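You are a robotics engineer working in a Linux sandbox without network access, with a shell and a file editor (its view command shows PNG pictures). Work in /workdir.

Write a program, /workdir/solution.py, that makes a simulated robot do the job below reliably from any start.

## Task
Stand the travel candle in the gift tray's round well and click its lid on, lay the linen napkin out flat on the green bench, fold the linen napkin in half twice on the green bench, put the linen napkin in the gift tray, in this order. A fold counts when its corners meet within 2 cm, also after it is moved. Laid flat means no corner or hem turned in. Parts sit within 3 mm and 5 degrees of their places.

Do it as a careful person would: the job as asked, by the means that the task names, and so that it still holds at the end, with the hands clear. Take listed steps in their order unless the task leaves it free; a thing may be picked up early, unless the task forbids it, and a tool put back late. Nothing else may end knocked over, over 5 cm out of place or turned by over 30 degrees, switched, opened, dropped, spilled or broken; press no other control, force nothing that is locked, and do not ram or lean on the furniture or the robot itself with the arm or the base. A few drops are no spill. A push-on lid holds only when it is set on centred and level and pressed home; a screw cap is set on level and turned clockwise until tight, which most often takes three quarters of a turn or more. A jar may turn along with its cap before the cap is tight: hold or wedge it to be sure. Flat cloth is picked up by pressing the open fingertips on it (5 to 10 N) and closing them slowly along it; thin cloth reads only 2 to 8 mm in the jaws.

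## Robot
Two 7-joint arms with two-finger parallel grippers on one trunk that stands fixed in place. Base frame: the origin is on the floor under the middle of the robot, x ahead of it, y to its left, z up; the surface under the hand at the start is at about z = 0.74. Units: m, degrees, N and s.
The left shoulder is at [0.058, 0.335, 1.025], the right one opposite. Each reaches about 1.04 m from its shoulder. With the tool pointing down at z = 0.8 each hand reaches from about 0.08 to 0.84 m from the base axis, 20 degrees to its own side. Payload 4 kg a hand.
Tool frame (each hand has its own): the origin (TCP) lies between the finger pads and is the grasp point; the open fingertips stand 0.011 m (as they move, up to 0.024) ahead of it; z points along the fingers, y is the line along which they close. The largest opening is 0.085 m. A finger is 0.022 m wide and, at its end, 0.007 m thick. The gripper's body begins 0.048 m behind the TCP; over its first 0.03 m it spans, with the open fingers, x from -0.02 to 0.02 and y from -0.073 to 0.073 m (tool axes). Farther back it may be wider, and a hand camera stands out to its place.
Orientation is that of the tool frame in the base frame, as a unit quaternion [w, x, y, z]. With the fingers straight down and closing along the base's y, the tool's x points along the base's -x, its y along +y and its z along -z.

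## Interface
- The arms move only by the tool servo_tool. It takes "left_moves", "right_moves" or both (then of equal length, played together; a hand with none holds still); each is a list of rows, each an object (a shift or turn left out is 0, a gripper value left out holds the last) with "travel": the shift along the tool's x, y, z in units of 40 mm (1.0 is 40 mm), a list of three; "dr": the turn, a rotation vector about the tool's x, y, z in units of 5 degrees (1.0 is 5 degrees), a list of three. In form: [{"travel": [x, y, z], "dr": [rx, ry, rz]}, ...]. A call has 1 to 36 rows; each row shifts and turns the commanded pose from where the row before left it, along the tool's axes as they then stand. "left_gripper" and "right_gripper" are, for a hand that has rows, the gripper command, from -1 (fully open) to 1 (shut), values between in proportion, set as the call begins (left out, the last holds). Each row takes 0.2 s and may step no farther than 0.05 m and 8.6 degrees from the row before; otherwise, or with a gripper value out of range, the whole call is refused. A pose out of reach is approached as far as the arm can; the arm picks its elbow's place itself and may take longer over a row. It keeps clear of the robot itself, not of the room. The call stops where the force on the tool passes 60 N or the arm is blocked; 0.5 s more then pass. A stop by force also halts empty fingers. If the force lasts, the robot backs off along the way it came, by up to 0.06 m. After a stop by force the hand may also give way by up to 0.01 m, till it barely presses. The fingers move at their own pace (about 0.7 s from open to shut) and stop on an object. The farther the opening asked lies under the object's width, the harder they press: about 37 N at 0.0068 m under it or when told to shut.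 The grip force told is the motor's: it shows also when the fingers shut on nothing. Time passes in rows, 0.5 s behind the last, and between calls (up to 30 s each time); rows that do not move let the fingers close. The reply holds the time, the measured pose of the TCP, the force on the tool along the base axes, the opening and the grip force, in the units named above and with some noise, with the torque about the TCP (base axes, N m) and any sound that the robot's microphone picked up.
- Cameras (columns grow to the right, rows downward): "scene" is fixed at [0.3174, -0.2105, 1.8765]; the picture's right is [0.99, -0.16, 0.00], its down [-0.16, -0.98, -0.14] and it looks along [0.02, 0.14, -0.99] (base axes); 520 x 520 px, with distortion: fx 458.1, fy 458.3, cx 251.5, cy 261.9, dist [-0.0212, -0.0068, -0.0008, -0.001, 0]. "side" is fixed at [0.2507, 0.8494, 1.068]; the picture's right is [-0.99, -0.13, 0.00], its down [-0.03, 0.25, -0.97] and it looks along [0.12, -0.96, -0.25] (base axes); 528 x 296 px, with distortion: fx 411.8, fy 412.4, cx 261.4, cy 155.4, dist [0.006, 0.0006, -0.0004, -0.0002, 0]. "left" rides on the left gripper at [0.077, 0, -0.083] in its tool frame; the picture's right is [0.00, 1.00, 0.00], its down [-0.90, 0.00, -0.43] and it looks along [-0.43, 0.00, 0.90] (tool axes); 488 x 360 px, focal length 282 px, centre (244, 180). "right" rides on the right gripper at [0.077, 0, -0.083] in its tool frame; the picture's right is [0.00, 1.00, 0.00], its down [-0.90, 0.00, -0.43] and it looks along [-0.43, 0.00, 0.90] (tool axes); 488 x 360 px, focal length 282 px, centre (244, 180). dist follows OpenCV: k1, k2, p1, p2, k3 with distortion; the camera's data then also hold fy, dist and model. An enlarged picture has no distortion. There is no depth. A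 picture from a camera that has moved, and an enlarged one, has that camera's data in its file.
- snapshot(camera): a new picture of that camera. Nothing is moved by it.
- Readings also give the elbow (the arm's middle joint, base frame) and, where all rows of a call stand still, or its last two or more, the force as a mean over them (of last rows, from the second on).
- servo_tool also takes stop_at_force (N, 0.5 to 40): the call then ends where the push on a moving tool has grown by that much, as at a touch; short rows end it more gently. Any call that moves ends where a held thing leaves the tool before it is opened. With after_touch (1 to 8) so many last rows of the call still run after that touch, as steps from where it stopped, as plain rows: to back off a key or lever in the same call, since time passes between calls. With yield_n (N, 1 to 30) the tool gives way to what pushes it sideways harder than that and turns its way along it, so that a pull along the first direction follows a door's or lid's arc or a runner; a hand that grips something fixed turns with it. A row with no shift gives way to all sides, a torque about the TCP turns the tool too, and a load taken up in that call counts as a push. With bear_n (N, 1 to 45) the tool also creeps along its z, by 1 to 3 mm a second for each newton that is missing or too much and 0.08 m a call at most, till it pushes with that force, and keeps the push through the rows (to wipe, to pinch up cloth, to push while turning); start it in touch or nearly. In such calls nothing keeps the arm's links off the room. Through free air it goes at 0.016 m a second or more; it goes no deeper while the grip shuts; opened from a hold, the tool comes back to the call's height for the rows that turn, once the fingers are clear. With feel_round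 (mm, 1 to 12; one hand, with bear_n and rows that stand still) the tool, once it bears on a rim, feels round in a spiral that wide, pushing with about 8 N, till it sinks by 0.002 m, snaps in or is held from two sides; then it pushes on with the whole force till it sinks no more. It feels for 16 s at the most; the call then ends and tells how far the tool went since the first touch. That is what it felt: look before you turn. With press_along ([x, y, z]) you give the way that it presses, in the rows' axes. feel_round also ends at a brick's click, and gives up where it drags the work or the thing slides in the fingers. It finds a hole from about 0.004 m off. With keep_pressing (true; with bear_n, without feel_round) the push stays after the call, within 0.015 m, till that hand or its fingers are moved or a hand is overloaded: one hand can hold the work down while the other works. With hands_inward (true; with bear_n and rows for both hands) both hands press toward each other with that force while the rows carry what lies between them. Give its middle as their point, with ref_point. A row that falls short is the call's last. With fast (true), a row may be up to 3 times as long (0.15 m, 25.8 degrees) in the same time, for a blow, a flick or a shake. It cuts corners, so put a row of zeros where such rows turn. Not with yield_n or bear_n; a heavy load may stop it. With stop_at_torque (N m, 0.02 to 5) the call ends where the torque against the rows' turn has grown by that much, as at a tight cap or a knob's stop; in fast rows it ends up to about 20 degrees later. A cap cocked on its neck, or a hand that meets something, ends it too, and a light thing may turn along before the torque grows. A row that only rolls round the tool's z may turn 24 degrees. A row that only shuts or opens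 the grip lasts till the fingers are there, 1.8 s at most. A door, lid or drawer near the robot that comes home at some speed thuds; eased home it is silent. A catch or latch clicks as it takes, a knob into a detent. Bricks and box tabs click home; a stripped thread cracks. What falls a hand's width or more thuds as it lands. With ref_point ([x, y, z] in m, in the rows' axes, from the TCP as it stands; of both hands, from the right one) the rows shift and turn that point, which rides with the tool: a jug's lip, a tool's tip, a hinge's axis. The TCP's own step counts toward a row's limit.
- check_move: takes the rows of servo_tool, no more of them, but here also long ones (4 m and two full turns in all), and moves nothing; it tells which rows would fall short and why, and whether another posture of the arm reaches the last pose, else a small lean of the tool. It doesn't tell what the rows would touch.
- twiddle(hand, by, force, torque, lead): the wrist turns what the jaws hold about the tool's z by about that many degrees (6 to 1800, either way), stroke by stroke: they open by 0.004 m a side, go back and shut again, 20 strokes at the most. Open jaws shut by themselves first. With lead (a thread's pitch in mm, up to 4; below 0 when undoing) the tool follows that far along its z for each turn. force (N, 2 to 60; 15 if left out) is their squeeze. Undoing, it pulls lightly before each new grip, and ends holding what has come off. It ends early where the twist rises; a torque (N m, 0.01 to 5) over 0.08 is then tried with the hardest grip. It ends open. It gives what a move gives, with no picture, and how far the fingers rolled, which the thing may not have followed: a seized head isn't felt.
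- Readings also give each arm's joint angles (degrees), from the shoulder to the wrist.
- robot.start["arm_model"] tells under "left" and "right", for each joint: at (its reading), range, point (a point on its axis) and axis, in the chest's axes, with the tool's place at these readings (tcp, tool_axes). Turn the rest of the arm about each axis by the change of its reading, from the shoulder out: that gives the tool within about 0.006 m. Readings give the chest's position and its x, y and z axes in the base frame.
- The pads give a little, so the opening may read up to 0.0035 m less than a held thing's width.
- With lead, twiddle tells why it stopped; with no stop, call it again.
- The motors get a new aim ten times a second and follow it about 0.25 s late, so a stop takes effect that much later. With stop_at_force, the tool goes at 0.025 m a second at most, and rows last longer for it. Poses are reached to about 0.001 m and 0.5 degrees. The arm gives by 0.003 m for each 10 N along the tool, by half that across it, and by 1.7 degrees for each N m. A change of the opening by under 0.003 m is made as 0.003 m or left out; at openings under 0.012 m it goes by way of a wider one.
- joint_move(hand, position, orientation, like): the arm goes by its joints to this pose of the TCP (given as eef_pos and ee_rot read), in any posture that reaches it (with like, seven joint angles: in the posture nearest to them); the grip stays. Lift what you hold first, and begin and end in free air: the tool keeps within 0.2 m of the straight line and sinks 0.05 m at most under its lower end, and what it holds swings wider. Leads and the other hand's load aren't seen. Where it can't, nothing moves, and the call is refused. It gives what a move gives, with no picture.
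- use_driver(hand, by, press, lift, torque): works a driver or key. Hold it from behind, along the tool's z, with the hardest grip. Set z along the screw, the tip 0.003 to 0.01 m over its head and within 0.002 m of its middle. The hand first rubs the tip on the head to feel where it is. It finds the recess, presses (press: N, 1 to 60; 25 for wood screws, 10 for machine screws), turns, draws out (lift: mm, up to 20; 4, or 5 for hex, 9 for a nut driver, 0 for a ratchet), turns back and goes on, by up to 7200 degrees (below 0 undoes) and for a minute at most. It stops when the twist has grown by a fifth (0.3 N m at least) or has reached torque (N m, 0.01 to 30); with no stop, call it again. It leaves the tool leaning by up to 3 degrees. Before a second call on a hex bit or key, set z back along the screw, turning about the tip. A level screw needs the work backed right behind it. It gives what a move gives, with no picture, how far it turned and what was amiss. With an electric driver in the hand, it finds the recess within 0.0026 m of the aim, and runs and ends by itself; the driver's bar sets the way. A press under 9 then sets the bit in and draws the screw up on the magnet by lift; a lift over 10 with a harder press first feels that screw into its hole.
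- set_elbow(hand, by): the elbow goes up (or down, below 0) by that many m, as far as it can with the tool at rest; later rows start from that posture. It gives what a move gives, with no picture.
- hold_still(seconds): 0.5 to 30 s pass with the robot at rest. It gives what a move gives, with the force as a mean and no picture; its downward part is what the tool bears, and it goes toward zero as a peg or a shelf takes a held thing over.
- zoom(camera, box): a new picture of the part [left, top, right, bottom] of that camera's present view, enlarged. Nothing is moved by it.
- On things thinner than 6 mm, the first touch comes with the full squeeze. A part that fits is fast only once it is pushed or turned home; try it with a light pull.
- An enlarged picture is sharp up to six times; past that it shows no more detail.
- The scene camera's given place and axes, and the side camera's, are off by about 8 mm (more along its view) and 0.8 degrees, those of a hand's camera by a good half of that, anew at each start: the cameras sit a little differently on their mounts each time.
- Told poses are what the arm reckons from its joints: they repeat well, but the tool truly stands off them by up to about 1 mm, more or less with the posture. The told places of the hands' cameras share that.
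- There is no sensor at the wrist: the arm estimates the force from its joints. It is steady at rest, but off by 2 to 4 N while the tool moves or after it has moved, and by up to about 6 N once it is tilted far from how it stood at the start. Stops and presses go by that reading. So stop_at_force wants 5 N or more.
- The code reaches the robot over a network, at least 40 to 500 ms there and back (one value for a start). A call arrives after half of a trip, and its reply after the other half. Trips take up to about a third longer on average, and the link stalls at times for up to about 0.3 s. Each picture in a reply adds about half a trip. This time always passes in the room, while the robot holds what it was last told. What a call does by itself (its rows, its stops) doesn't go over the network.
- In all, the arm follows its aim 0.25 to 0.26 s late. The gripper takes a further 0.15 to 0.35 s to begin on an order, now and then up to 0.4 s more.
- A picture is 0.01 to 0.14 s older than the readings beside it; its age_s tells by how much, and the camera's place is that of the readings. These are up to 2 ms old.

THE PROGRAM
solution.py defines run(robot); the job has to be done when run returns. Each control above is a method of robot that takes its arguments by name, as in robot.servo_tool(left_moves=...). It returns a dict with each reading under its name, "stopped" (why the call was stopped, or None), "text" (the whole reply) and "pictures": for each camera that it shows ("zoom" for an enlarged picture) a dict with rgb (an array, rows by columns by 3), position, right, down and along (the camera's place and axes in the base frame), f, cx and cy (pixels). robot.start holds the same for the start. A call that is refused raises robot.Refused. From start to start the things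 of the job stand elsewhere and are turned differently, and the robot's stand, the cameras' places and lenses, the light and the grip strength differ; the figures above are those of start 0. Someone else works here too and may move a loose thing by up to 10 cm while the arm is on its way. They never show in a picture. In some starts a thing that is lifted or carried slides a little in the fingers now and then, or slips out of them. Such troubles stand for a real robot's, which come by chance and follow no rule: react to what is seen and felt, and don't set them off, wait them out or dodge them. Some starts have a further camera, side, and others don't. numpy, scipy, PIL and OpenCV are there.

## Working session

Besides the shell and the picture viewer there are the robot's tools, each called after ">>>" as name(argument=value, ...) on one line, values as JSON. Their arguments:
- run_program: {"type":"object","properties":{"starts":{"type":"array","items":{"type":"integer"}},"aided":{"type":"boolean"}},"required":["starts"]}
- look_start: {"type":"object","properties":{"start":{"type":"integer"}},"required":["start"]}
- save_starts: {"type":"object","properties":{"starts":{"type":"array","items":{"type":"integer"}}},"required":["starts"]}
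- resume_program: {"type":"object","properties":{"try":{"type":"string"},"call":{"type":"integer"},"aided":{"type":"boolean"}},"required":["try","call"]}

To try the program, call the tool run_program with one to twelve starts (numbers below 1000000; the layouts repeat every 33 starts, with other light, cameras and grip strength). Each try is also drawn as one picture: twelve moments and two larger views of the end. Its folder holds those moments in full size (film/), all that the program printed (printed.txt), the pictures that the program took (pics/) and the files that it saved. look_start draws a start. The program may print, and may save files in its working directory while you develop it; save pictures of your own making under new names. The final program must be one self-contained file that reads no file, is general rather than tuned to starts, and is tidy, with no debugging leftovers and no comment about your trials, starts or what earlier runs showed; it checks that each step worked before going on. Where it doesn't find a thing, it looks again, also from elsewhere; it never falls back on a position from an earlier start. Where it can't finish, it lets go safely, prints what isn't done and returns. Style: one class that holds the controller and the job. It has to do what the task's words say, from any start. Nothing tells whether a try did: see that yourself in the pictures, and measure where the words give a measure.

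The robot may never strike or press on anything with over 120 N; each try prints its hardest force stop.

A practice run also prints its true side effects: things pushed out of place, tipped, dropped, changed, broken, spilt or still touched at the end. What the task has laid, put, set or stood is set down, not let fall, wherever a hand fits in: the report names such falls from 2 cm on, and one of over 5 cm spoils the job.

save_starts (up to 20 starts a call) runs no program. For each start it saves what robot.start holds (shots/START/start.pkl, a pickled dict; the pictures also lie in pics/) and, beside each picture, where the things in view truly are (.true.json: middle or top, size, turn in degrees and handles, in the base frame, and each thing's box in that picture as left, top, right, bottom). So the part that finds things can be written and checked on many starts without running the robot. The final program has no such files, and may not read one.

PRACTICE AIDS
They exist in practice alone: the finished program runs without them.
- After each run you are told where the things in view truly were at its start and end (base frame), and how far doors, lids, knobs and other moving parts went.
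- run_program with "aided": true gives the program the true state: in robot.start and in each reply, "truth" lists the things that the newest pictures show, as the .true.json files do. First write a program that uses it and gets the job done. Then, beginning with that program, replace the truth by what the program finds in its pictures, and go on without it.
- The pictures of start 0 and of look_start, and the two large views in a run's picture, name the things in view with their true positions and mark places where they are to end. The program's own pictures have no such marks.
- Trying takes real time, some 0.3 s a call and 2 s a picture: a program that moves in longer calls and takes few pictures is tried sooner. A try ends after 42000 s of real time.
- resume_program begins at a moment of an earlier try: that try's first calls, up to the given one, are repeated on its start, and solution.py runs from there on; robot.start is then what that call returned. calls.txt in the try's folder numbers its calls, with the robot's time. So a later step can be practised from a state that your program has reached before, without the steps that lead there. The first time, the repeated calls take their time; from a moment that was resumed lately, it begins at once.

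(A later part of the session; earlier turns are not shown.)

```bash
cd /workdir; cat src/a_head.py src/c_cloth.py
```

```text
"""Packs the gift tray: candle into its well, lid clicked on, napkin spread, folded twice and laid in.

Everything is found with the two hand cameras. A pose is the 6-vector (x, y, z, yaw, lean x, lean y):
at yaw 0 the fingers point down and close along the base's y, with the camera on the robot's side.
"""
import contextlib
import itertools
import math

import cv2
import numpy as np
from scipy.ndimage import gaussian_filter1d, minimum_filter1d
from scipy.optimize import least_squares
from scipy.spatial import cKDTree
from scipy.spatial.transform import Rotation

HANDS = ('left', 'right')
SIDE = {'left': 1, 'right': -1}
SHOULDER = {'left': np.array([0.058, 0.335, 1.025]), 'right': np.array([0.058, -0.335, 1.025])}
UPPER_ARM, FOREARM, WRIST_TO_TCP = 0.421, 0.314, 0.309
WRIST_NEAREST, WRIST_FARTHEST = 0.25, 0.71
FINGERS_DOWN = np.diag([-1.0, 1.0, -1.0])
WIDEST, PINCH = 0.085, 0.046
# Balls that cover fingers, knuckles, camera and wrist: x, y, z in the tool's axes, and the radius.
HAND_BALLS = np.array([[0, 0.025, 0, 0.02], [0, -0.025, 0, 0.02], [0, 0.047, -0.06, 0.025], [0, -0.047, -0.06, 0.025],
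                       [0.08, 0.035, -0.1, 0.028], [0.08, -0.035, -0.1, 0.028], [0, 0, -0.11, 0.045],
                       [0, 0, -0.17, 0.047], [0, 0, -0.24, 0.05], [0, 0, -WRIST_TO_TCP, 0.062]])

BENCH = 0.74
FREE_AIR = 0.89
CELL = 0.002
NAPKIN_SIDE = 0.338
WHOLE_HEM = 0.145
# What the outline of the napkin may lack in size and in fullness when it lies flat, folded once and folded twice.
SHORTFALL, HOLLOW = (0.006, 0.012, 0.018), (0.013, 0.016, 0.018)
TRAY_SIZE = np.array([0.294, 0.222])
TRAY_TOP, TRAY_FLOOR = 0.764, 0.745
WELL_OFFSET, COMPARTMENT_OFFSET, COMPARTMENT_SIDE = 0.111, -0.033, 0.21
# Round things. radius, far_drop, contrast: the edge that the camera follows; bias: how much too far away
# shading makes it look. width, height: the size. tips: how high over its foot the fingertips take it.
# seat: what it goes on or into. floor, rim, over: the height of its foot when it is seated, when it is
# caught on the seat's rim, and when it is carried over the seat.
ROUND = {
    'candle': {'radius': 0.023, 'far_drop': 0.005, 'contrast': 0.4, 'bias': 0.0008, 'width': 0.049, 'height': 0.040,
               'tips': 0.0225, 'seat': 'well', 'floor': 0.748, 'rim': TRAY_TOP, 'over': 0.78},
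    'lid': {'radius': 0.0257, 'far_drop': 0.0, 'contrast': 0.4, 'bias': -0.0004, 'width': 0.054, 'height': 0.012,
            'tips': 0.0015, 'seat': 'candle', 'floor': 0.778, 'rim': 0.788, 'over': 0.805},
    'well': {'radius': 0.026, 'far_drop': 0.0, 'contrast': 0.25, 'bias': -0.001},
}


# ---------------------------------------------------------------------------------- geometry

def length(v):
    return float(np.linalg.norm(v))


def unit(v):
    return np.asarray(v, float) / max(length(v), 1e-9)


def heading(v):
    return math.degrees(math.atan2(v[1], v[0]))


def wrap(angle):
    return (angle + 180) % 360 - 180


def toward(angle):
    return np.array([math.cos(math.radians(angle)), math.sin(math.radians(angle))])


def turned(v, angle):
    return length(v) * toward(heading(v) + angle)


def pose(xy, z, yaw, lean=(0.0, 0.0)):
    return np.array([xy[0], xy[1], z, yaw, lean[0], lean[1]], float)


def shifted(p, xy=(0.0, 0.0), z=0.0):
    return p + pose(xy, z, 0)


def axes(p):
    """The tool's axes at a pose, as columns."""
    lean = Rotation.from_rotvec([p[5], -p[4], 0.0], degrees=True)
    return (lean * Rotation.from_euler('z', p[3], degrees=True)).as_matrix() @ FINGERS_DOWN


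def reaching(hand, xy, z, yaw, way=None, lean=(0.0, 0.0)):
    """The pose at this place, leaning (outward, or along the way) no more than the arm needs to get there."""
    out = np.append(xy[:2], z) - SHOULDER[hand]
    steps = np.array(sorted(range(-20, 71), key=abs))[:, None]
    leans = lean + steps * (unit(out[:2]) if way is None else math.copysign(1, way @ out[:2]) * way)
    tilt = np.radians(np.linalg.norm(leans, axis=1, keepdims=True))
    fingers = np.hstack([np.radians(leans) * np.sinc(tilt / np.pi), -np.cos(tilt)])
    wrist = np.linalg.norm(out - WRIST_TO_TCP * fingers, axis=1)
    fits = (wrist > WRIST_NEAREST) & (wrist < WRIST_FARTHEST)
    return pose(xy, z, yaw, leans[fits.argmax() if fits.any() else -1])


def lifted(hand, p):
    return p if p[2] >= FREE_AIR else reaching(hand, p, FREE_AIR, p[3])


def elbow_up(hand, p):
    """Joint angles near those of the posture with the elbow up and a little out."""
    azimuth = SIDE[hand] * heading(p[:2] - SHOULDER[hand][:2])
    return [-azimuth - 20, 35, -30, 85, 20, 65, wrap(azimuth - SIDE[hand] * p[3] + 180)]


def arm_balls(hand, p):
    """Balls that cover the hand and the forearm at a pose, with the elbow up."""
    centres = p[:3] + HAND_BALLS[:, :3] @ axes(p).T
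    arm = centres[-1] - SHOULDER[hand]
    along = (length(arm) ** 2 + UPPER_ARM ** 2 - FOREARM ** 2) / (2 * length(arm))
    up = unit([0, 0, 1] - unit(arm)[2] * unit(arm)) * math.sqrt(max(UPPER_ARM ** 2 - along ** 2, 0))
    forearm = np.linspace(SHOULDER[hand] + along * unit(arm) + up, centres[-1], 4, endpoint=False)
    return np.column_stack([np.vstack([centres, forearm]), np.append(HAND_BALLS[:, 3], [0.06] * 4)])


def gap(balls, others):
    return (np.linalg.norm(balls[:, None, :3] - others[:, :3], axis=2) - balls[:, 3:] - others[:, 3]).min()


def tip_ahead(width):
    """How far the fingertips stand ahead of the TCP at an opening."""
    return float(np.interp(width, [0.0, 0.03, 0.05, 0.06, WIDEST], [0.0245, 0.0235, 0.0205, 0.0185, 0.011]))


def touching(hand, xy, yaw, height=0.0, lean=(0.0, 0.0)):
    """The pose that puts the shut fingertips at this height over a point of the bench."""
    p = reaching(hand, xy, BENCH + height + tip_ahead(0), yaw, lean=lean)
    tips = axes(p)[:, 2] * tip_ahead(0)
    return pose(xy - tips[:2], BENCH + height - tips[2] + 0.011 * abs(axes(p)[2, 0]), yaw, p[4:])


def pinching(hand, xy, yaw, opening, lean=(0.0, 0.0)):
    """The pose from which both open fingertips, level with each other, come down round a point of the bench."""
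    p = reaching(hand, xy, BENCH + tip_ahead(opening), yaw, toward(yaw), lean)
    tool = axes(p)
    tips = tool[:, 2] * (tip_ahead(opening) + 0.006) - 0.011 * np.clip(tool[2, 0] / 0.08, -1, 1) * tool[:, 0]
    return pose(xy - tips[:2], BENCH - tips[2], yaw, p[4:])


def grid(low, high, cell, z):
    x, y = np.meshgrid(np.arange(low[0], high[0], cell), np.arange(low[1], high[1], cell), indexing='ij')
    return np.stack([x, y, np.full_like(x, z)], -1)


def grid_around(middle, span, cell, z):
    return grid(np.asarray(middle[:2]) - span, np.asarray(middle[:2]) + span + cell / 2, cell, z)


# ---------------------------------------------------------------------- finding the napkin

def cross(a, b):
    return a[..., 0] * b[..., 1] - a[..., 1] * b[..., 0]


def trace(mask, points):
    """A mask's outline, counterclockwise, with a point every millimetre."""
    cells = max(cv2.findContours(mask.astype(np.uint8), cv2.RETR_EXTERNAL, cv2.CHAIN_APPROX_NONE)[0], key=len)[:, 0]
    line = gaussian_filter1d(points[cells[:, 1], cells[:, 0], :2], 1.2, axis=0, mode='wrap')
    line = line if cross(line, np.roll(line, -1, 0)).sum() > 0 else line[::-1]
    line = np.vstack([line, line[0]])
    run = np.append(0, np.cumsum(np.linalg.norm(np.diff(line, axis=0), axis=1)))
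    return np.column_stack([np.interp(np.arange(0, run[-1], 0.001), run, c) for c in line.T])


def find_napkin(views, points, free):
    """The napkin on the free points: its outline, where that is red, and whether all of it shows; or None."""
    bare, covered = bench_map(views, points)
    cell, covered = points[1, 0, 0] - points[0, 0, 0], covered & free
    linen = np.any([sample(v, v['clear'] & (v['warm'] > 0.2) & (np.abs(v['blue'] - 0.02) < 0.08), points) > 0.5
                    for v in views], 0)
    red = np.any([sample(v, v['clear'] & (v['warm'] > 0.55), points) > 0.5 for v in views], 0)
    parts = [b for b in blobs(shrink(covered, 4)) if (b & linen).sum() > max(0.4 * b.sum(), 0.004 / cell ** 2)
             and (b & red).sum() > 0.004 * b.sum()]
    if not parts:
        return None
    mask = grow(parts[0], 9) & grow(shrink(covered, 2), 3) & covered
    outline = trace(mask, points)
    return {'outline': outline, 'red': cKDTree(points[red & mask][:, :2]).query(outline)[0] < 0.006,
            'whole': bare[grow(mask, 3) & ~mask].mean() > 0.97}


def find_newcomer(before, after, points):
    """The outline of what has come into the tray between two views of it, or None."""
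    change = np.abs(sample(after, after['warm'], points) - sample(before, before['warm'], points)) > 0.05
    parts = blobs(shrink(grow(change & (sample(after, after['clear'], points) > 0.99), 2), 10))
    return trace(grow(parts[0], 12) & shrink(grow(change, 3), 3), points) if parts else None


def inner_angles(outline, reach):
    back, ahead = np.roll(outline, reach, 0) - outline, np.roll(outline, -reach, 0) - outline
    return np.degrees(np.arctan2(cross(ahead, back), (ahead * back).sum(1))) % 360


def vertex(outline, k, reach=30):
    """The outline at its point k: the place, the way inward, and how much it looks like a corner of the napkin."""
    sides = [np.take(outline, k + way * np.arange(6, reach + 6), 0, mode='wrap') for way in (1, -1)]
    middles, ways = [s.mean(0) for s in sides], [unit(s[-10:].mean(0) - s[:10].mean(0)) for s in sides]
    tip = middles[0] + ways[0] * cross(middles[1] - middles[0], ways[1]) / max(cross(*ways), 0.2)
    bent = max(np.abs(cross(s - m, w)).max() for s, m, w in zip(sides, middles, ways))
    blunt = np.linalg.norm(outline - tip, axis=1).min()
    angle = heading([ways[0] @ ways[1], cross(*ways)]) % 360
    return {'index': k, 'at': tip if blunt < 0.006 else outline[k], 'inward': toward(heading(ways[0]) + angle / 2),
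            'angle': angle,
            'square': 1 / (1 + ((angle - 90) / (15 if angle > 90 else 30)) ** 2 + ((blunt + 2 * bent) / 0.007) ** 2)}


def vertices(outline):
    angles = inner_angles(outline, 30)
    return [vertex(outline, k) for k in np.flatnonzero((angles < 150) & (angles == minimum_filter1d(angles, 30, mode='wrap')))]


def ranked_pairs(napkin, trailing, weights):
    """Pairs of points that likely lie on one hem, at best at its corners: (score, first, next), the best first.

    trailing tells for each point of the outline how far it lies behind the edge that was last held: what hung
    lowest is a true corner or hem, while the held edge may be a mere fold. weights tell how much that counts
    for the point that trails less and for the one that trails more.
    """
    outline = napkin['outline']
    jutting, notches = vertices(outline), np.clip(inner_angles(outline, 20) - 190, 0, None)
    plain = [dict(vertex(outline, k), square=0.0) for k in range(0, len(outline), 25)]
    pairs = []
    for a, b in itertools.chain(itertools.permutations(jutting, 2), itertools.product(jutting, plain),
                                itertools.product(plain, jutting)):
        between = (a['index'] + np.arange((b['index'] - a['index']) % len(outline))) % len(outline)
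        span, way, run = length(b['at'] - a['at']), unit(b['at'] - a['at']), len(between) / 1000
        if span < 0.17 or run > 0.45:
            continue
        straight = 1 / (1 + (np.abs(cross(outline[between] - a['at'], way)).max() / 0.02) ** 2)
        fitting = 1 / (1 + ((span - np.clip(span, 0.3, 0.34)) / 0.015) ** 2)
        limit = min(0.21 + 0.2 * straight, NAPKIN_SIDE + 0.013)
        behind = np.sort(np.clip(trailing[[a['index'], b['index']]], 0, 0.25))
        score = (1.4 * max(a['square'], b['square']) + 0.7 * min(a['square'], b['square']) + straight * (0.3 + fitting)
                 + 3 * min(run, limit) - 6 * max(run - limit, 0) - notches[between].sum() / 2500
                 + 0.8 * napkin['red'][between].mean() + behind @ weights)
        pairs.append((score, a, b))
    return sorted(pairs, key=lambda pair: -pair[0])


def inside(outline, points):
    """How far each point lies inside the outline."""
    distance, k = cKDTree(outline).query(points)
    along = np.roll(outline, -3, 0) - np.roll(outline, 3, 0)
    return distance * np.sign(cross(along[k], points - outline[k]))


def pinch_spot(outline, point, closing, opening):
    """The place nearest to a point at which both fingertips stand on the cloth, and how far off that is."""
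    spots = grid_around(point, 0.06, CELL, 0)[..., :2].reshape(-1, 2)
    margin = np.minimum(*(inside(outline, spots + s * (opening / 2 + 0.0035) * closing) for s in (1, -1)))
    off = np.linalg.norm(spots - point, axis=1) + 5 * np.clip(0.007 - margin, 0, None)
    return spots[off.argmin()], off.min()


def frame(outline):
    """The corners of the smallest rectangle round the outline, counterclockwise from the near left one."""
    box = cv2.boxPoints(cv2.minAreaRect((outline * 1000).astype(np.float32))).astype(float) / 1000
    return np.array(sorted(box, key=lambda c: (heading(c - box.mean(0)) - 90) % 360))


def sides(box):
    """The rectangle's short and long side."""
    return np.sort(np.linalg.norm(box[:2] - box[1:3], axis=1))


def hollow(outline):
    """How far the outline stays behind the rectangle round it, at the worst place."""
    box = frame(outline)
    rim = np.linspace(box, np.roll(box, -1, 0), 40).reshape(-1, 1, 2)
    return np.linalg.norm(rim - outline, axis=2).min(1).max()


def area(outline):
    return cross(outline, np.roll(outline, -1, 0)).sum() / 2


def is_folded(outline, folds):
    """Whether the outline is that of the napkin neatly folded so many times; 0 for the napkin laid flat."""
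    off = sides(frame(outline)) - NAPKIN_SIDE / np.array([[1, 1], [2, 1], [2, 2]][folds])
    return off.min() > -SHORTFALL[folds] and off.max() < 0.009 and hollow(outline) < HOLLOW[folds]
```

```bash
cd /workdir; cat src/e_job.py
```

```text
    # ------------------------------------------------------------------- handling the cloth

    def tips(self, hand):
        """The middle of the fingertips, with its height counted from the bench."""
        p = self.at(hand)
        return p[:3] + axes(p)[:, 2] * tip_ahead(self.width(hand)) - [0, 0, BENCH]

    def has_cloth(self, hand):
        return 0.0005 < self.width(hand) < 0.02

    def park(self, hand):
        self.go({hand: pose((0.36, SIDE[hand] * 0.42), 1.0, SIDE[hand] * 200)})

    def off_tray(self, points):
        """How far points of the bench lie from the tray."""
        local = (points[..., :2] - self.tray) @ np.array([self.tray_axis, turned(self.tray_axis, 90)]).T
        return (np.abs(local) - TRAY_SIZE / 2).max(-1)

    def compartment(self):
        return self.tray + COMPARTMENT_OFFSET * self.tray_axis

    def workplace(self):
        """The middle of the place for the spread napkin: beside the tray, where both hands reach."""
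        return np.array([max(self.front + 0.205, 0.525), max(self.tray[1] + TRAY_SIZE[1] / 2 + 0.225, 0.0)])

    def see_napkin(self):
        """The napkin on the bench, seen from two sides."""
        def find(views, middle, span, cell):
            points = grid_around(middle, span, cell, BENCH + 0.002)
            return find_napkin(views, points, self.off_tray(points) > 0.012)

        for _ in range(5):
            middle = self.napkin
            both = {h: reaching(h, middle + [0, SIDE[h] * 0.13], 1.06, SIDE[h] * 265) for h in HANDS}
            if length(middle - SHOULDER['right'][:2]) < 0.78 and middle[1] < 0.22 and self.try_go(both, WIDEST):
                views = [self.look(hand) for hand in HANDS]
            else:
                views = []
                self.park('right')
                for aside in (0.1, -0.1):
                    self.go({'left': reaching('left', middle + [-0.03, aside], 1.07, 180, lean=(10, 0))}, WIDEST)
                    views.append(self.look('left'))
            note('SEE')
            found = find(views, middle, 0.4, 0.0015) or self.survey(lambda view: find([view], view['at'], 0.6, CELL))
            if found is None:
                break
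            self.napkin = frame(found['outline']).mean(0)
            if length(self.napkin - middle) < (0.15 if found['whole'] else 0.03):
                self.report('STATE', found['outline'])
                return found
        raise RuntimeError('the napkin is not found')

    def pinch(self, grips, opening=PINCH, force=8):
        """Pinches up the cloth from each hand's pose, and tells whether every hand has it; else lets it go."""
        if self.try_go({hand: shifted(p, z=0.04) for hand, p in grips.items()}, opening):
            self.move({hand: shifted(p, z=0.006) for hand, p in grips.items()}, 0.02)
            self.move(grips, 0.006)
            self.hold(grips, 6, bear_n=force)
            self.hold(grips, 2, bear_n=force, width=0)
            self.hold(grips)
            note('W', *(self.width(h) for h in grips))
            if all(self.has_cloth(hand) for hand in grips):
                return True
        note('EMPTY')
        self.release(grips, opening)
        return False

    def release(self, hands, opening=PINCH):
        self.hold(hands, width=opening)
        self.move({hand: lifted(hand, self.at(hand)) for hand in hands})

    def stroke(self, shifts, **options):
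        """Shifts the hands over the bench while their fingertips press on it."""
        self.move({hand: shifted(self.at(hand), xy) for hand, xy in shifts.items()}, 0.006, rows=4, bear_n=6, **options)

    def stance(self, hands):
        """How the cloth is held: x, y and height of the middle between the hands, the heading of the line from
        the right hand to the left (a single hand's yaw), and half their distance."""
        first, last = self.tips(hands[0]), self.tips(hands[-1])
        angle = 90 + wrap(heading(first - last) - 90) if len(hands) > 1 else self.at(hands[0])[3]
        return np.array([*(first + last) / 2, angle, length((first - last)[:2]) / 2])

    def sweep(self, hands, stances, step=0.03, **options):
        """Takes the hands that hold the cloth through the stances, and tells whether they all still have it."""
        stances = [self.stance(hands), *map(np.array, stances)]
        steps = np.vstack([np.linspace(a, b, 7)[1:] for a, b in zip(stances, stances[1:])])
        paths = {}
        for hand in hands:
            side, yaw = SIDE[hand], self.at(hand)[3]
            yaws = side * np.clip(side * (yaw + steps[:, 3] - stances[0][3]), min(side * yaw, 50), max(side * yaw, 290))
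            splays = np.interp(steps[:, 4], [0.065, 0.1], [7, 0]) * (len(hands) - 1)
            paths[hand] = [touching(hand, s[:2] + side * s[4] * toward(s[3]), yaw, s[2], -side * splay * toward(s[3]))
                           for s, yaw, splay in zip(steps, yaws, splays)]
        self.move(paths, step, **options)
        return all(self.has_cloth(hand) for hand in hands)

    # ------------------------------------------------------------------ spreading the napkin

    def pinches(self, hand, outline, point, angle, opening):
        """The ways to pinch near a point of the outline, as (cost, pose); angle is the yaw that suits best."""
        ways = []
        for turn in np.arange(0, 180, 22.5):
            spot, off = pinch_spot(outline, point, toward(angle + turn + 90), opening)
            for yaw in angle + turn + np.arange(-540, 361, 180):
                p = pinching(hand, spot, yaw, opening)
                later = SIDE[hand] * (yaw + 90 - angle)
                if 30 < SIDE[hand] * yaw < 295 and length(p[4:]) < 45 and self.off_tray(spot) > opening / 2 + 0.02:
                    ways.append((off + 0.025 * abs(math.sin(math.radians(turn))) + length(p[4:]) / 2500
                                 + max(abs(later - 170) - 120, 0) / 2000, p))
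        return ways

    def choose_grips(self, napkin, opening, missed):
        """The poses for the next pinch; the way along x that lays the napkin down without turning it over, or 0
        for a heap; and whether both hands take the edge that trailed last."""
        outline = napkin['outline']
        trailing = (outline[:, 0] * self.laid).max() - outline[:, 0] * self.laid
        pairs = [(score - 0.5 * sum(length(v['at'] - m) < 0.06 for v in (a, b) for m in missed), a, b)
                 for score, a, b in ranked_pairs(napkin, trailing, self.weights)]
        pairs = sorted(pairs, key=lambda pair: -pair[0])[:10]
        best, choice = pairs[0][0] - 2.2 if pairs else 0, None
        for score, a, b in pairs:
            for ends, way in (((a, b), -1), ((b, a), 1)):
                angle = 90 + wrap(heading(ends[0]['at'] - ends[1]['at']) - 90)
                merit = score - (abs(angle - 90) / 170) ** 2
                if abs(angle - 90) > 105 or merit - 0.7 < best:
                    continue
                ways = [[(cost, p, arm_balls(h, p)) for cost, p in self.pinches(h, outline, v['at'], angle, opening)]
                        for h, v in zip(HANDS, ends)]
                for (cost, p, balls), (other_cost, q, others) in itertools.product(*ways):
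                    worth = merit - 10 * (cost + other_cost)
                    if worth > best and length((p - q)[:2]) > 0.145 and gap(balls, others) > 0.012:
                        best, choice = worth, ({'left': p, 'right': q}, way if area(outline) > 0.05 else 0,
                                               trailing[[a['index'], b['index']]].min() > 0.12)
        note('CHOICE', pairs[0][0] if pairs else 0, best, choice and choice[1:])
        if choice:
            return choice
        single = [(cost - 0.05 * v['square'] + 0.05 * sum(length(v['at'] - m) < 0.06 for m in missed), hand, p)
                  for v in vertices(outline) for hand in HANDS
                  for cost, p in self.pinches(hand, outline, v['at'], 90, opening)]
        if not single:
            raise RuntimeError('the napkin lies out of reach')
        _, hand, p = min(single, key=lambda way: way[0])
        return {hand: p}, 0, False

    def trail_out(self, hands, way):
        """Lifts the pinched napkin, stretches it between the hands and lays it down by drawing it along x.

        Gives half the distance between the hands, or None where a hand loses the cloth.
        """
        (x, y), now = self.workplace(), self.stance(hands)
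        angle, half = 90 if len(hands) > 1 else now[3], max(now[4] - 0.006, 0)
        near, rise = max(x - 0.26, 0.28), 0.16 if self.off_tray(now) > 0 else 0.38
        if not self.sweep(hands, [(*now[:2], rise, now[3], half), (x + 0.04 if way < 0 else near, y, 0.38, angle, half)], 0.04):
            return None
        if len(hands) > 1:
            now = self.stance(hands)
            if not self.sweep(hands, [(*now[:4], 0.24)], 0.002 if now[4] > 0.12 else 0.003, stop_at_force=5):
                return None
            half = self.stance(hands)[4] - 0.003
            note('half', half)
        y += max(half - 0.165, 0)
        neat = way and half < 0.175
        way, height = way if neat else 1, 0.325 if neat and half > WHOLE_HEM else 0.41
        end = x + (0.14 * way + 0.02 if neat else 0.2 if len(hands) > 1 else 0.25)
        start = end + 0.39 if way < 0 else near
        path = [(start, height), (start + 0.12 * way, min(height - 0.04, 0.33)), (end - 0.02 * way, 0.033), (end + 0.01 * way, 0.025)]
        path = [(at, y, z, angle, half) for at, z in path]
        if not (self.sweep(hands, path[:1], 0.035) and self.sweep(hands, path[1:])):
            return None
        self.sweep(hands, [(end, y, 0.002 if neat else 0.012, angle, half)], 0.006)
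        if neat:
            self.hold(hands, 4, bear_n=6)
            self.stroke(dict.fromkeys(hands, (0.012 * way, 0)), width=PINCH)
            self.stroke({hand: (0.018 * way, SIDE[hand] * 0.004) for hand in hands})
        self.release(hands)
        self.napkin, self.laid = np.array([x + 0.02 + 0.02 * way, y]), way
        return half

    def lay_anew(self, hands, way):
        """Lays the pinched napkin out, with one hand if the other loses it; gives half the hands' distance."""
        hands = list(hands)
        while hands:
            half = self.trail_out(hands, way if len(hands) > 1 else 0)
            if half is not None:
                return half
            note('LOST')
            for hand in [h for h in hands if not self.has_cloth(h)]:
                hands.remove(hand)
                self.release([hand])
                self.park(hand)
        self.laid = 0
        return 0

    def draw(self, outline, way):
        """Draws the napkin a little along x by two corners, which rolls out what is tucked under behind."""
        box = frame(outline)
        corners = box[[0, 1]] if way < 0 else box[[3, 2]]
        spots = [pinch_spot(outline, c + 0.033 * unit(box.mean(0) - c), toward(0), 0.008)[0] for c in corners]
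        shift = np.clip(self.front + 0.022 - outline[:, 0].min(), 0.06 * way, 0.06 if way > 0 else -0.012)
        ends = {hand: touching(hand, spot + [max(shift, 0), 0], SIDE[hand] * 265, 0.004) for hand, spot in zip(HANDS, spots)}
        self.go({hand: shifted(p, (-max(shift, 0), 0), 0.03) for hand, p in ends.items()}, 0)
        self.move({hand: shifted(p, (-max(shift, 0), 0)) for hand, p in ends.items()}, 0.009)
        self.hold(HANDS, 6, bear_n=6)
        self.stroke({hand: (shift, SIDE[hand] * 0.004) for hand in HANDS})
        self.move({hand: lifted(hand, self.at(hand)) for hand in HANDS})
        self.napkin, self.laid = box.mean(0) + [shift, 0], way

    def spread_napkin(self, napkin):
        """Works the napkin open till it lies as a square, and gives it as it is then seen."""
        missed, draws = [], 0
        while self.now['time_s'] < PATIENCE:
            outline = napkin['outline']
            short, long = sides(frame(outline))
            if is_folded(outline, 0) and (draws or hollow(outline) < 0.008):
                return napkin
            if draws < 2 and short > 0.275 and long > 0.325 and area(outline) > 0.93 * short * long:
                note('DRAW', -(self.laid or 1))
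                self.draw(outline, -(self.laid or 1))
                draws += 1
            else:
                draws, opening = 0, PINCH + 0.008 * min(len(missed), 2)
                grips, way, trailed = self.choose_grips(napkin, opening, missed)
                for hand in set(HANDS) - set(grips):
                    self.park(hand)
                if self.pinch(grips, opening):
                    missed, half = [], self.lay_anew(grips, way)
                    self.weights = (0, 0) if way and half > WHOLE_HEM else (-4, 5) if way and trailed else (2, 5)
                else:
                    missed += [p[:2] for p in grips.values()]
            napkin = self.see_napkin()
        raise RuntimeError('the napkin does not come to lie flat')

    # --------------------------------------------------------------- folding and packing it

    def lay_down(self, end, way, angle, floor):
        """Lifts the napkin's middle line till both halves hang free, and lays it down along the way, with the
        hands at end. The hems touch down at a shallow slope, so that they trail and don't turn under."""
        now, drop = self.stance(HANDS), NAPKIN_SIDE / 2 - 0.021
        half = now[4] - 0.002
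        path = [(*(end - back * way), z, angle, half) for back, z in (
            (0.33, drop + 0.03), (0.31, drop + 0.01), (0.16, drop - 0.016), (0.025, floor + 0.014), (0, floor))]
        done = self.sweep(HANDS, [(*now[:2], drop + 0.03, now[3], half), path[0]], 0.025)
        if done:
            self.hold(HANDS, 2)
            done = self.sweep(HANDS, path[1:], 0.025)
        if not done:
            self.lay_anew(HANDS, 0)
            return
        self.release(HANDS)
        self.napkin = end - 0.06 * way

    def yaw_for(self, hand, angle, turn):
        """The yaw, angle or its opposite, that leaves the wrist room for a turn."""
        return min(angle + np.arange(-540, 541, 180), key=lambda yaw: abs(SIDE[hand] * (yaw + turn / 2) - 170))

    def fold_once(self, outline):
        """Pinches the ends of the middle line, a little off it so that the lower half will peep out, and folds."""
        box = frame(outline)
        ends = [box[[0, 3]].mean(0), box[[1, 2]].mean(0)]
        across = heading(ends[0] - ends[1])
        grips = {hand: pinching(hand, end + 0.004 * toward(across + 90) - SIDE[hand] * 0.012 * toward(across),
                                self.yaw_for(hand, across, 25 - across), PINCH) for hand, end in zip(HANDS, ends)}
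        if self.pinch(grips):
            self.lay_down(np.array([self.workplace()[0], max(self.workplace()[1] - 0.06, -0.02)]) + 0.062 * toward(-65), toward(-65), 25, 0.004)

    def fold_way(self):
        """The way of the second fold: the one with room for the run-up to the place beside the compartment."""
        return toward(0 if self.compartment()[0] > 0.55 else 180)

    def fold_again(self, outline):
        """Pinches both layers at the middles of the hems and of the crease, and folds."""
        box = frame(outline)
        k = int(length(box[0] - box[1]) < length(box[1] - box[2]))
        ends = sorted([box[[k, k + 1]].mean(0), box[[k + 2, (k + 3) % 4]].mean(0)], key=lambda p: -p[1])
        across = heading(ends[0] - ends[1])
        ends, out = [outline[np.linalg.norm(outline - end, axis=1).argmin()] for end in ends], toward(across)
        hands = list(HANDS)
        for hem_in, crease_in, crease_lean, force in self.tries:
            grips = {'left': pinching('left', ends[0] - hem_in * out, across + 180, PINCH, -12 * out),
                     'right': pinching('right', ends[1] + crease_in * out, across - 360, PINCH, crease_lean * out)}
            note('TRY', hands, hem_in, crease_in, crease_lean, force)
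            if not self.pinch({hand: grips[hand] for hand in hands}, force=force):
                break
            hands = [hand for hand in HANDS if self.width(hand) < 0.003]
            if not hands:
                way = self.fold_way()
                self.lay_down([self.compartment()[0], self.workplace()[1]] + 0.062 * way, way, 90, 0.007)
                return
            for hand in hands:
                self.look(hand)
            self.stroke(dict.fromkeys(hands, (0, 0)), width=PINCH)
            self.move({hand: shifted(self.at(hand), z=0.04) for hand in hands})
        self.release(HANDS)

    def scoop(self, edge, out, yaw):
        """One finger holds the folded napkin down while the other pushes its edge up against it."""
        opening = self.bite + 0.009
        p = pinching('right', edge + (opening / 2 - self.bite) * out, yaw, opening, -3.5 * out)
        self.go({'right': shifted(p, z=0.04)}, opening)
        self.move({'right': shifted(p, z=0.012)}, 0.02)
        self.move({'right': shifted(p, z=0.002)}, 0.005)
        self.hold(['right'], 7, bear_n=8)
        start = self.at('right')
        for width in [*np.arange(opening - 0.008, 0.014, -0.007), 0]:
            xy = start[:2] - (opening - max(width, 0.008)) / 2 * out
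            self.move({'right': shifted(self.at('right'), xy - self.at('right')[:2])}, rows=2, bear_n=8, width=width)
        self.hold(['right'])
        self.look('right')
        note('W scoop', self.width('right'))
        return self.width('right') > 0.0025

    def unscoop(self, out):
        """Sets the scooped edge down and lets it go, with the inner finger staying where it is."""
        self.hold(['right'], 5, bear_n=5)
        for width in np.linspace(self.width('right'), 0.024, 3)[1:]:
            self.move({'right': shifted(self.at('right'), (width - self.width('right')) / 2 * out)}, rows=2, bear_n=5, width=width)
        self.look('right')
        if self.comb:
            here = self.at('right')
            self.move({'right': [shifted(here, z=0.008), shifted(here, 0.012 * out, 0.009), shifted(here, 0.02 * out, 0.03)]}, 0.005)
        self.move({'right': lifted('right', self.at('right'))})

    def look_into_tray(self, middle):
        self.go({'right': reaching('right', middle - [0.03, 0], 1.0, -180, lean=(10, 0))}, WIDEST)
        return self.look('right')

    def put_in_tray(self, outline):
        """Draws the folded napkin over the rim into the tray, and tells whether it then lies there neatly."""
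        self.locate_tray()
        middle, way = self.compartment(), turned(self.tray_axis, 90)
        way, box = -np.sign(way[1]) * way, frame(outline)
        empty = self.look_into_tray(middle)
        self.park('left')
        a, b = max(zip(box, np.roll(box, -1, 0)), key=lambda side: (side[0] + side[1]) @ (toward(180) if self.crease_first else way))
        out, edge = turned(unit(b - a), -90), outline[np.linalg.norm(outline - (a + b) / 2, axis=1).argmin()]
        turn = wrap(heading(way) - heading(out))
        yaw, ahead = self.yaw_for('right', heading(out) + 90, turn), NAPKIN_SIDE / 4 - self.bite + 0.004
        if not self.scoop(edge, out, yaw):
            self.unscoop(out)
            return False
        centre, gate = box.mean(0), middle - 0.19 * way
        path = [(*(centre + (gate - centre) * t + (ahead + 0.02) * turned(out, turn * min(1.5 * t, 1))), self.lift,
                 yaw + turn * min(1.5 * t, 1), 0) for t in np.linspace(0.1, 1, 7)]
        path += [(*(middle + s * way), z, yaw + turn, 0)
                 for s, z in ((-0.06, self.lift), (0, 0.028), (ahead - 0.01, 0.014), (ahead, 0.013))]
        for part in (path[:7], path[7:8], path[8:]):
            held = self.sweep(['right'], part, 0.015)
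            self.look('right')
            if not held:
                break
        if held:
            self.unscoop(way)
        else:
            self.release(['right'])
        self.napkin = (centre + self.tips('right')[:2]) / 2
        for again in range(4):
            outline = find_newcomer(empty, self.look_into_tray(middle), grid_around(middle, 0.16, 0.001, TRAY_FLOOR + 0.005))
            if outline is None:
                break
            local = (outline - middle) @ np.array([way, self.tray_axis]).T
            good = np.abs(local).max() < COMPARTMENT_SIDE / 2 and is_folded(outline, 2)
            self.report('TRAY', outline, good, np.abs(local).max(0), middle)
            if good and not again and not self.repeat:
                return True
            corners = -unit(way + self.fold_way())
            spot = pinch_spot(outline, middle + 0.063 * corners, corners, PINCH)[0]
            if np.abs(spot - middle).max() > 0.07:
                break
            if self.now['time_s'] > PATIENCE:
                return True
            if self.pinch({'right': shifted(pinching('right', spot, heading(corners) - 270, PINCH), z=0.007)}):
                self.lay_anew(['right'], 0)
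                break
        return False

    def pack_napkin(self):
        """Spreads the napkin, folds it twice and puts it in the tray; whatever comes out untidy is done anew."""
        self.napkin, folds = self.workplace() + [0.1, 0.3], 0
        while self.now['time_s'] < PATIENCE + 200:
            napkin = self.see_napkin()
            folds = next((n for n in (folds, folds - 1) if n > 0 and is_folded(napkin['outline'], n)), 0)
            note('FOLDS', folds)
            if folds == 0:
                napkin = self.spread_napkin(napkin)
                note('FLAT ')
            self.laid, self.weights = 0, (2, 5)
            if folds < 2:
                (self.fold_again if folds else self.fold_once)(napkin['outline'])
                folds += 1
            elif self.put_in_tray(napkin['outline']):
                return
        raise RuntimeError('the napkin does not come to lie neatly folded in the tray')

    def report(self, tag, outline, *more):
        t = self.robot.thing('linen napkin')
        c = np.array(t['own_corners']) if t else np.zeros((4, 3))
        g = [length(c[i] - c[j]) for i, j in itertools.combinations(range(4), 2)]
        note(tag, np.round(sides(frame(outline)) * 1e3).astype(int), 'h%.0f' % (hollow(outline) * 1e3), 'a%.3f' % area(outline),
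             t and t['lies_open'], t and 'top%.0f' % (t['top_z'] * 1e3 - 740),
             np.array([v * 1e3 for v in g if v < 0.15 and t and t['lies_open'] < 0.56]).round().astype(int), *more[:2])
        if tag == 'TRAY':
            view = self.look('right')
            for box in (frame(outline), more[2] + [[0.11, 0.11], [0.03, 0.03]]):
                uv = project(view, np.column_stack([box, np.full(len(box), 0.75)]))
                lo, hi = np.clip(uv.min(0) - 8, 0, None), np.minimum(uv.max(0) + 8, (488, 360))
                with contextlib.suppress(self.robot.Refused):
                    self.robot.zoom(camera='right', box=[int(v) for v in (*lo, *hi)])
```

```bash
cd /workdir; cat src/d_job.py; cat src/dev.py
```

```text
# ---------------------------------------------------------------------- controller and job

class GiftPacker:
    """Moves the two arms and does the job step by step; a step that can't be done raises RuntimeError."""

    def __init__(self, robot):
        self.robot, self.now = robot, robot.start
        self.mat = dict.fromkeys(HANDS)
        self.mount = dict.fromkeys(HANDS, np.zeros(6))
        self.front = self.well = self.tray = self.tray_axis = self.napkin = None
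        self.laid, self.weights = 0, (2, 5)
        self.clicked = False

    # ------------------------------------------------------------------------------ moving

    def at(self, hand):
        """The hand's measured pose."""
        position, (w, x, y, z) = self.now[hand + '_eef_pos'], self.now[hand + '_ee_rot']
        tool = Rotation.from_quat([x, y, z, w]).as_matrix()
        lean = unit(tool[:2, 2]) * math.degrees(math.atan2(length(tool[:2, 2]), -tool[2, 2]))
        yaw = -heading((axes(pose(position, 0, 0, lean)).T @ tool)[:2, 0])
        wound = heading(position - SHOULDER[hand]) + SIDE[hand] * (180 - self.now[hand + '_joint angles'][6])
        return pose(position, position[2], wound + wrap(yaw - wound), lean)

    def width(self, hand):
        return self.now[hand + '_width']

    def is_at(self, hand, p):
        miss = self.at(hand) - p
        return length(miss[:3]) < 0.004 and abs(wrap(miss[3])) + length(miss[4:]) < 4

    def move(self, paths, step=0.048, turn=8.3, width=None, rows=1, **options):
        """Takes the hands together through their waypoints, and tells what stopped them, if anything."""
        ways = [np.vstack([self.at(hand), path]) for hand, path in paths.items()]
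        ways = np.array([np.pad(w, ((0, max(map(len, ways)) - len(w)), (0, 0)), 'edge') for w in ways])
        legs = np.diff(ways, axis=1)
        need = np.maximum(np.linalg.norm(legs[..., :3], axis=2) / step,
                          (np.abs(legs[..., 3]) + np.linalg.norm(legs[..., 4:], axis=2)) / turn).max(0)
        knots = np.append(0, np.cumsum(need + 1e-6))
        count, moves = max(rows, math.ceil(knots[-1] - 1e-3)), {}
        for hand, way in zip(paths, ways):
            way = np.column_stack([np.interp(np.linspace(0, knots[-1], count + 1), knots, c) for c in way.T])
            moves[hand] = [{'travel': (axes(a).T @ (b - a)[:3] / 0.04).tolist(),
                            'dr': (Rotation.from_matrix(axes(a).T @ axes(b)).as_rotvec(degrees=True) / 5).tolist()}
                           for a, b in zip(way, way[1:])]
            if width is not None:
                options[hand + '_gripper'] = float(np.clip(1 - 2 * width / WIDEST, -1, 1))
        for k in range(0, count, 36):
            self.now = self.robot.servo_tool(**{h + '_moves': m[k:k + 36] for h, m in moves.items()}, **options)
            self.clicked |= 'snap' in self.now['text'] or 'click' in self.now['text']
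            if self.now['stopped']:
                return self.now['stopped']
        return None

    def hold(self, hands, rows=1, **options):
        return self.move({hand: self.at(hand) for hand in hands}, rows=rows, **options)

    def try_go(self, targets, width=None):
        """Takes empty hands to their poses, a long way through free air; tells whether they got there."""
        far = [h for h, p in targets.items() if length((p - self.at(h))[:2]) > 0.07 or abs((p - self.at(h))[3]) > 30]
        low = [h for h in far if self.at(h)[2] < FREE_AIR - 0.01]
        if low:
            self.move({hand: lifted(hand, self.at(hand)) for hand in low})
        for hand in far:
            p = lifted(hand, targets[hand])
            x, y, z, w = Rotation.from_matrix(axes(p)).as_quat()
            with contextlib.suppress(self.robot.Refused):
                self.now = self.robot.joint_move(hand=hand, position=p[:3].tolist(), orientation=[w, x, y, z],
                                                 like=elbow_up(hand, p))
        if not all(self.is_at(h, p) and (width is None or abs(self.width(h) - width) < 0.003) for h, p in targets.items()):
            self.move({h: [lifted(h, p) if h in far else p, p] for h, p in targets.items()}, width=width)
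        return all(self.is_at(hand, p) for hand, p in targets.items())

    def go(self, targets, width=None):
        if not (self.try_go(targets, width) or self.try_go(targets, width)):
            raise RuntimeError(f'the {" or ".join(targets)} hand does not get where it should')

    # ----------------------------------------------------------------------------- looking

    def look(self, hand):
        picture = self.robot.snapshot(camera=hand)['pictures'][hand]
        view = remount(make_view(picture, hand, self.mat[hand]), self.mount[hand])
        self.mat[hand] = view['mat']
        return view

    def calibrate(self):
        """Finds the bench's front edge and how the cameras sit on the hands, from views of the mat."""
        self.go({hand: pose((0.36, SIDE[hand] * 0.22), 1.1, SIDE[hand] * 10) for hand in reversed(HANDS)}, WIDEST)
        views = [self.look(hand) for hand in HANDS]
        points = grid((0.1, -0.3), (1.0, 0.3), CELL, BENCH)
        bare = bench_map(views, points)[0].mean(1) > 0.3
        if not bare.any():
            raise RuntimeError('the green bench is not in view')
        self.front = points[bare.argmax(), 0, 0]
        x = min(self.front + 0.2, 0.58)
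        for yaw, z in ((190, 0.92), (100, 0.92), (10, 0.9), (10, 1.0)):
            self.go({hand: pose((x, SIDE[hand] * 0.23), z, SIDE[hand] * yaw) for hand in HANDS}, WIDEST)
            views += [self.look(hand) for hand in HANDS]
        self.mount = mount_errors(views)

    def survey(self, finder):
        """Looks over the bench from one place after another till finder, given a view, finds something."""
        for ahead, aside, z in ((0.05, 0.25, 1.1), (0.0, 0.4, 1.05), (0.15, 0.15, 1.05), (0.2, 0.35, 1.0)):
            self.go({h: reaching(h, (max(self.front + ahead, 0.3), SIDE[h] * min(aside, 0.3 + 0.1 * SIDE[h])), z, SIDE[h] * 15)
                     for h in HANDS}, WIDEST)
            for hand in HANDS:
                found = finder(self.look(hand))
                if found is not None:
                    return found
        return None

    def inspect(self, hand, kind, guess, yaw):
        """Looks closely at a round thing from just above, and gives the middle of its top or None."""
        target = reaching(hand, guess[:2] + 0.05 * toward(yaw), max(guess[2] + 0.07, 0.845), yaw)
        self.go({hand: target}, 0.076)
        return spot_round(self.look(hand), kind, guess, 0.014)

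    def locate_tray(self):
        """Finds the tray's well and compartment."""
        middle = self.survey(lambda view: find_tray(view)[0] if view['hand'] == 'right' else None)
        for z in (1.1, 1.12, 1.15, 1.08):
            if middle is None:
                break
            self.go({'right': reaching('right', middle + [0, 0.015], z, -90)})
            view = self.look('right')
            middle, axis = find_tray(view)
            if axis is None:
                continue
            if self.tray_axis is None:
                self.tray_axis = max(axis, -axis, key=lambda way: fit_round(
                    view, 'well', np.append(middle + WELL_OFFSET * way, TRAY_TOP), 0.012)[1])
            self.tray_axis = axis * np.sign(self.tray_axis @ axis)
            self.tray, self.well = middle, middle + WELL_OFFSET * self.tray_axis
            return
        raise RuntimeError('the gift tray is not found')

    # ---------------------------------------------------------------------- candle and lid

    def room_map(self, view):
        """Points of the bench and how far each lies from the nearest thing on it that the view shows."""
        points = grid((self.front, -0.7), (self.front + 0.6, 0.75), 2 * CELL, BENCH + 0.01)
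        return points[..., :2], depth(~shrink(bench_map([view], points)[1], 1)) * 2 * CELL

    def roomy_yaw(self, hand, top, view):
        """The yaw at which the open fingers have most room beside a part."""
        points, room = self.room_map(view)

        def cost(turn):
            fingers = [top[:2] + reach * toward(SIDE[hand] * turn + 90) for reach in (-0.06, 0.06)]
            free = min(0.02, *(room.flat[np.linalg.norm(points - f, axis=2).argmin()] for f in fingers))
            uneven = abs(axes(reaching(hand, top, BENCH + 0.025, SIDE[hand] * turn))[2, 1])
            return turn / 8000 + uneven / 2 - free

        return SIDE[hand] * min(range(20, 171, 15), key=cost)

    def relay_spot(self, view):
        """A bare place near the bench's front that both hands reach."""
        points, room = self.room_map(view)
        far = np.max([np.linalg.norm(points - SHOULDER[hand][:2], axis=2) for hand in HANDS], 0)
        inside = np.minimum(points[..., 0] - self.front, points[..., 1] - self.well[1] - TRAY_SIZE[1] / 2)
        score = np.minimum(np.minimum(room, inside), 0.09) - 0.1 * far - (far > 0.65)
        return points.reshape(-1, 2)[score.argmax()]

    def route(self, start, end, view):
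        """Points of a short way over the bench from start to end that keeps off what lies between."""
        points, room = self.room_map(view)
        room[np.linalg.norm(points - start, axis=2) < 0.05] = 1
        room[points[..., 1] < self.well[1] + TRAY_SIZE[1]] = 1

        def cost(way):
            cells = np.clip((way - points[0, 0]) / (2 * CELL), 0, np.array(room.shape) - 1).astype(int)
            crowded = np.clip(0.05 - room[tuple(cells.T)], 0, None)
            return np.linalg.norm(np.diff(way, axis=0), axis=1) @ (1 + 200 * crowded[1:])

        low, high = np.minimum(start, end), np.maximum(start, end) + 0.02
        vias = [(start + end) / 2, *grid((self.front + 0.03, low[1]), high, 0.02, 0)[..., :2].reshape(-1, 2)]
        return min((np.vstack([np.linspace(start, via, 25), np.linspace(via, end, 25)]) for via in vias), key=cost)

    def holds(self, hand, kind):
        return abs(self.width(hand) - ROUND[kind]['width']) < 0.004 and self.now[hand + '_grasp_force'] > 5

    def let_go(self, hand):
        for _ in range(2):
            if self.width(hand) < 0.07:
                self.hold([hand], width=0.076)
        self.move({hand: lifted(hand, self.at(hand))})

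    def pick(self, hand, kind, guess, yaw):
        """Grips the candle or lid by its sides, and gives the middle of its top in the tool's axes, or None."""
        shape = ROUND[kind]
        top = self.inspect(hand, kind, guess, yaw)
        if top is None:
            return None
        grip = reaching(hand, top, top[2] - shape['height'] + shape['tips'] + tip_ahead(shape['width']), yaw)
        self.move({hand: shifted(grip, z=top[2] + 0.035 - grip[2])})
        self.move({hand: grip}, 0.005, stop_at_force=12)
        between = spot_round(self.look(hand), kind, top, 0.008)
        if self.is_at(hand, grip) and between is not None and length(between - top) < 0.005:
            self.hold([hand], width=shape['width'] - 0.008)
            if self.holds(hand, kind):
                return axes(grip).T @ (top - self.at(hand)[:3]) * [1, 0, 1]
        self.let_go(hand)
        return None

    def carry(self, hand, kind, held, way, yaw):
        """Carries the held part low along the way, and higher near the well; tells whether it got there."""
        here, lift = self.at(hand), held[2] + ROUND[kind]['height']
        feet = np.interp(np.linalg.norm(way - self.well, axis=1), [0.08, 0.14], [ROUND[kind]['over'], TRAY_TOP + 0.008])
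        path = [pose(xy, foot + lift, turn, turned(here[4:], turn - here[3]))
                for xy, foot, turn in zip(way, feet, np.interp(range(len(way)), [10, 40], [here[3], yaw]))]
        self.move({hand: path}, 0.035)
        return self.holds(hand, kind) and self.is_at(hand, path[-1])

    def set_down(self, hand, kind, held, xy, floor, rim):
        """Lowers the held part onto the floor at xy; where it lands on a rim instead, feels round for the way in."""
        p, tool = self.at(hand), axes(self.at(hand))
        seen = fit_round(self.look(hand), kind, p[:3] + tool @ held, 0.012, [tool[:, 2], np.zeros(3)])[0]
        slid = (seen - p[:3]) @ tool[:, 2] - held[2]
        foot = tool @ (held + [0, 0, slid if 0.0045 < abs(slid) < 0.011 else 0]) - [0, 0, ROUND[kind]['height']]
        down = pose(xy - foot[:2], floor - foot[2], p[3], p[4:])
        misses = grid_around((0, 0), 0.006, 0.0003, 0)[..., :2]
        belief = np.exp(-(misses ** 2).sum(-1) / (2 * 0.0015 ** 2))
        for _ in range(12):
            aim = shifted(down, misses.reshape(-1, 2)[blur(belief, 3).argmax()])
            over = shifted(aim, z=rim - floor + 0.006)
            self.move({hand: [pose(self.at(hand), max(over[2], self.at(hand)[2]), p[3], p[4:]),
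                              pose(over, max(over[2], self.at(hand)[2]), p[3], p[4:]), over]}, 0.02, rows=2)
            self.move({hand: shifted(aim, z=-0.008)}, 0.002, stop_at_force=6)
            if not self.holds(hand, kind):
                return False
            if rim == floor or self.at(hand)[2] - down[2] < (rim - floor) / 2:
                return True
            belief[np.linalg.norm(misses - (self.at(hand) - down)[:2], axis=-1) < 0.0012] *= 0.1
        return False

    def transfer(self, hand, kind, top, view, to_well):
        """Takes the candle or lid from where it is to the well, or to a place where the right hand gets it."""
        shape, yaw = ROUND[kind], SIDE[hand] * 70
        held = self.pick(hand, kind, top, self.roomy_yaw(hand, top, view))
        if held is None:
            return False
        if to_well and self.carry(hand, kind, held, self.route(top[:2], self.well + 0.06 * toward(yaw), view), yaw):
            self.move({hand: shifted(self.at(hand), z=max(0.0, 0.835 - self.at(hand)[2]))})
            seat = spot_round(self.look(hand), shape['seat'], np.append(self.well, shape['rim']), 0.012)
            if seat is not None:
                self.well = seat[:2]
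                if self.set_down(hand, kind, held, self.well, shape['floor'], shape['rim']):
                    self.let_go(hand)
                    return True
        if self.holds(hand, kind):
            spot = self.relay_spot(view)
            self.carry(hand, kind, held, self.route(self.at(hand)[:2], spot, view), yaw)
            if self.holds(hand, kind):
                self.set_down(hand, kind, held, self.at(hand)[:2], BENCH, BENCH)
        self.let_go(hand)
        return False

    def bring(self, kind):
        """Finds the candle or lid and sets it in its place at the well, by way of the left hand if need be."""
        def finder(view):
            top = find_round(view, kind)
            return None if top is None else (top, view)

        for _ in range(8):
            found = self.survey(finder)
            if found is None:
                break
            top, view = found
            if length((top - SHOULDER['right'])[:2]) > 0.66:
                self.transfer('left', kind, top, view, False)
                continue
            self.go({'left': pose((0.3, 0.5), 1.05, 40)})
            if not self.transfer('right', kind, top, view, True):
                self.locate_tray()
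                continue
            top = self.inspect('right', kind, np.append(self.well, ROUND[kind]['floor'] + ROUND[kind]['height']), -70)
            note(kind, 'at', top, 'well', self.well)
            if top is not None and length(top[:2] - self.well) < 0.005:
                self.well = top[:2] if kind == 'candle' else self.well
                return
            if top is not None:
                self.transfer('right', kind, top, view, False)
        raise RuntimeError(f'the {kind} does not get to its place')

    def stand_candle(self):
        self.bring('candle')

    def close_candle(self):
        self.clicked = False
        self.bring('lid')
        seated = pose(self.well, ROUND['lid']['floor'] + ROUND['lid']['height'] + tip_ahead(0), -70)
        self.go({'right': shifted(seated, z=0.025)}, 0)
        self.hold(['right'], width=0)
        for deeper in (0.0, 0.0015, 0.003):
            self.move({'right': shifted(seated, z=-0.005)}, 0.003, stop_at_force=8)
            self.hold(['right'], 8, bear_n=45)
            if deeper and not self.clicked:
                self.move({'right': shifted(self.at('right'), z=-deeper)}, rows=3)
            home = self.clicked or deeper == 0.003 and self.at('right')[2] < seated[2]
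            self.move({'right': shifted(seated, z=0.03)})
            if home:
                return
        raise RuntimeError('the lid does not click on')



# ---------------------------------------------------------------- development wrapper
import pickle as _pickle, time as _time, traceback as _tb, builtins as _bi


class _Logged:
    def __init__(self, robot):
        self._r, self.start, self.Refused, self.n = robot, robot.start, robot.Refused, 0
        self.log = open('log.txt', 'w', buffering=1)
        self.dump = open('calls.pkl', 'wb')
        self.truth = robot.start.get('truth')
        self._save('start', {}, robot.start)

    def _save(self, name, kw, r):
        r = dict(r)
        r['pictures'] = {c: dict(p, rgb=cv2.imencode('.png', p['rgb'])[1]) for c, p in r.get('pictures', {}).items()}
        _pickle.dump((name, kw, r), self.dump); self.dump.flush()

    def __getattr__(self, name):
        def call(**kw):
            t = _time.time()
            r = getattr(self._r, name)(**kw)
            self.n += 1
            self._save(name, kw, r)
            if r.get('truth') and r.get('pictures'): self.truth = r['truth']
            args = {k: (len(v) if k.endswith('moves') else np.round(v, 3).tolist() if not isinstance(v, (str, bool)) else v) for k, v in kw.items()}
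            s = f'#{self.n} {name} {args} real {_time.time() - t:.0f}'
            if 'time_s' in r:
                s += f" t={r['time_s']}"
                for h in ('left', 'right'):
                    if h + '_moves' in kw or kw.get('hand') == h:
                        s += f" | {h[0]} {r[h + '_eef_pos']} F{r[h + '_wrist_force']} w{r[h + '_width']} g{r[h + '_grasp_force']}"
                extra = [l for l in r['text'].split('\n') if not l.startswith(('time_s', 'left_', 'right_', 'chest', 'left joints', 'right joints'))]
                if extra: s += ' || ' + ' / '.join(extra)
            elif name == 'check_move':
                s += ' ' + r['text']
            elif r.get('truth'):
                for o in r['truth']:
                    if o['name'] == 'linen napkin': s += f" nap {o['own_corners']} open {o['lies_open']} top {o['top_z']}"
                    elif o['name'].startswith('travel') and getattr(self, 'parts', True): s += f" {o['name'][-3:]} {o['centre']} tilt {o['tilt']}"
            self.log.write(s + '\n')
            return r
        return call

    def thing(self, name):
        for o in self.truth or []:
            if o['name'] == name: return o


_LOG = []


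def note(*a):
    s = ' '.join(str(np.round(x, 4).tolist()) if isinstance(x, (np.ndarray, np.floating, float)) else str(x) for x in a)
    if _LOG: _LOG[0].write('    ' + s + '\n')
    else: _bi.print('    ' + s)


_run = run


def run(robot):
    r = _Logged(robot)
    _LOG[:] = [r.log]
    try:
        _run(r)
    except Exception:
        note(_tb.format_exc())
        print(_tb.format_exc()[-400:])
```

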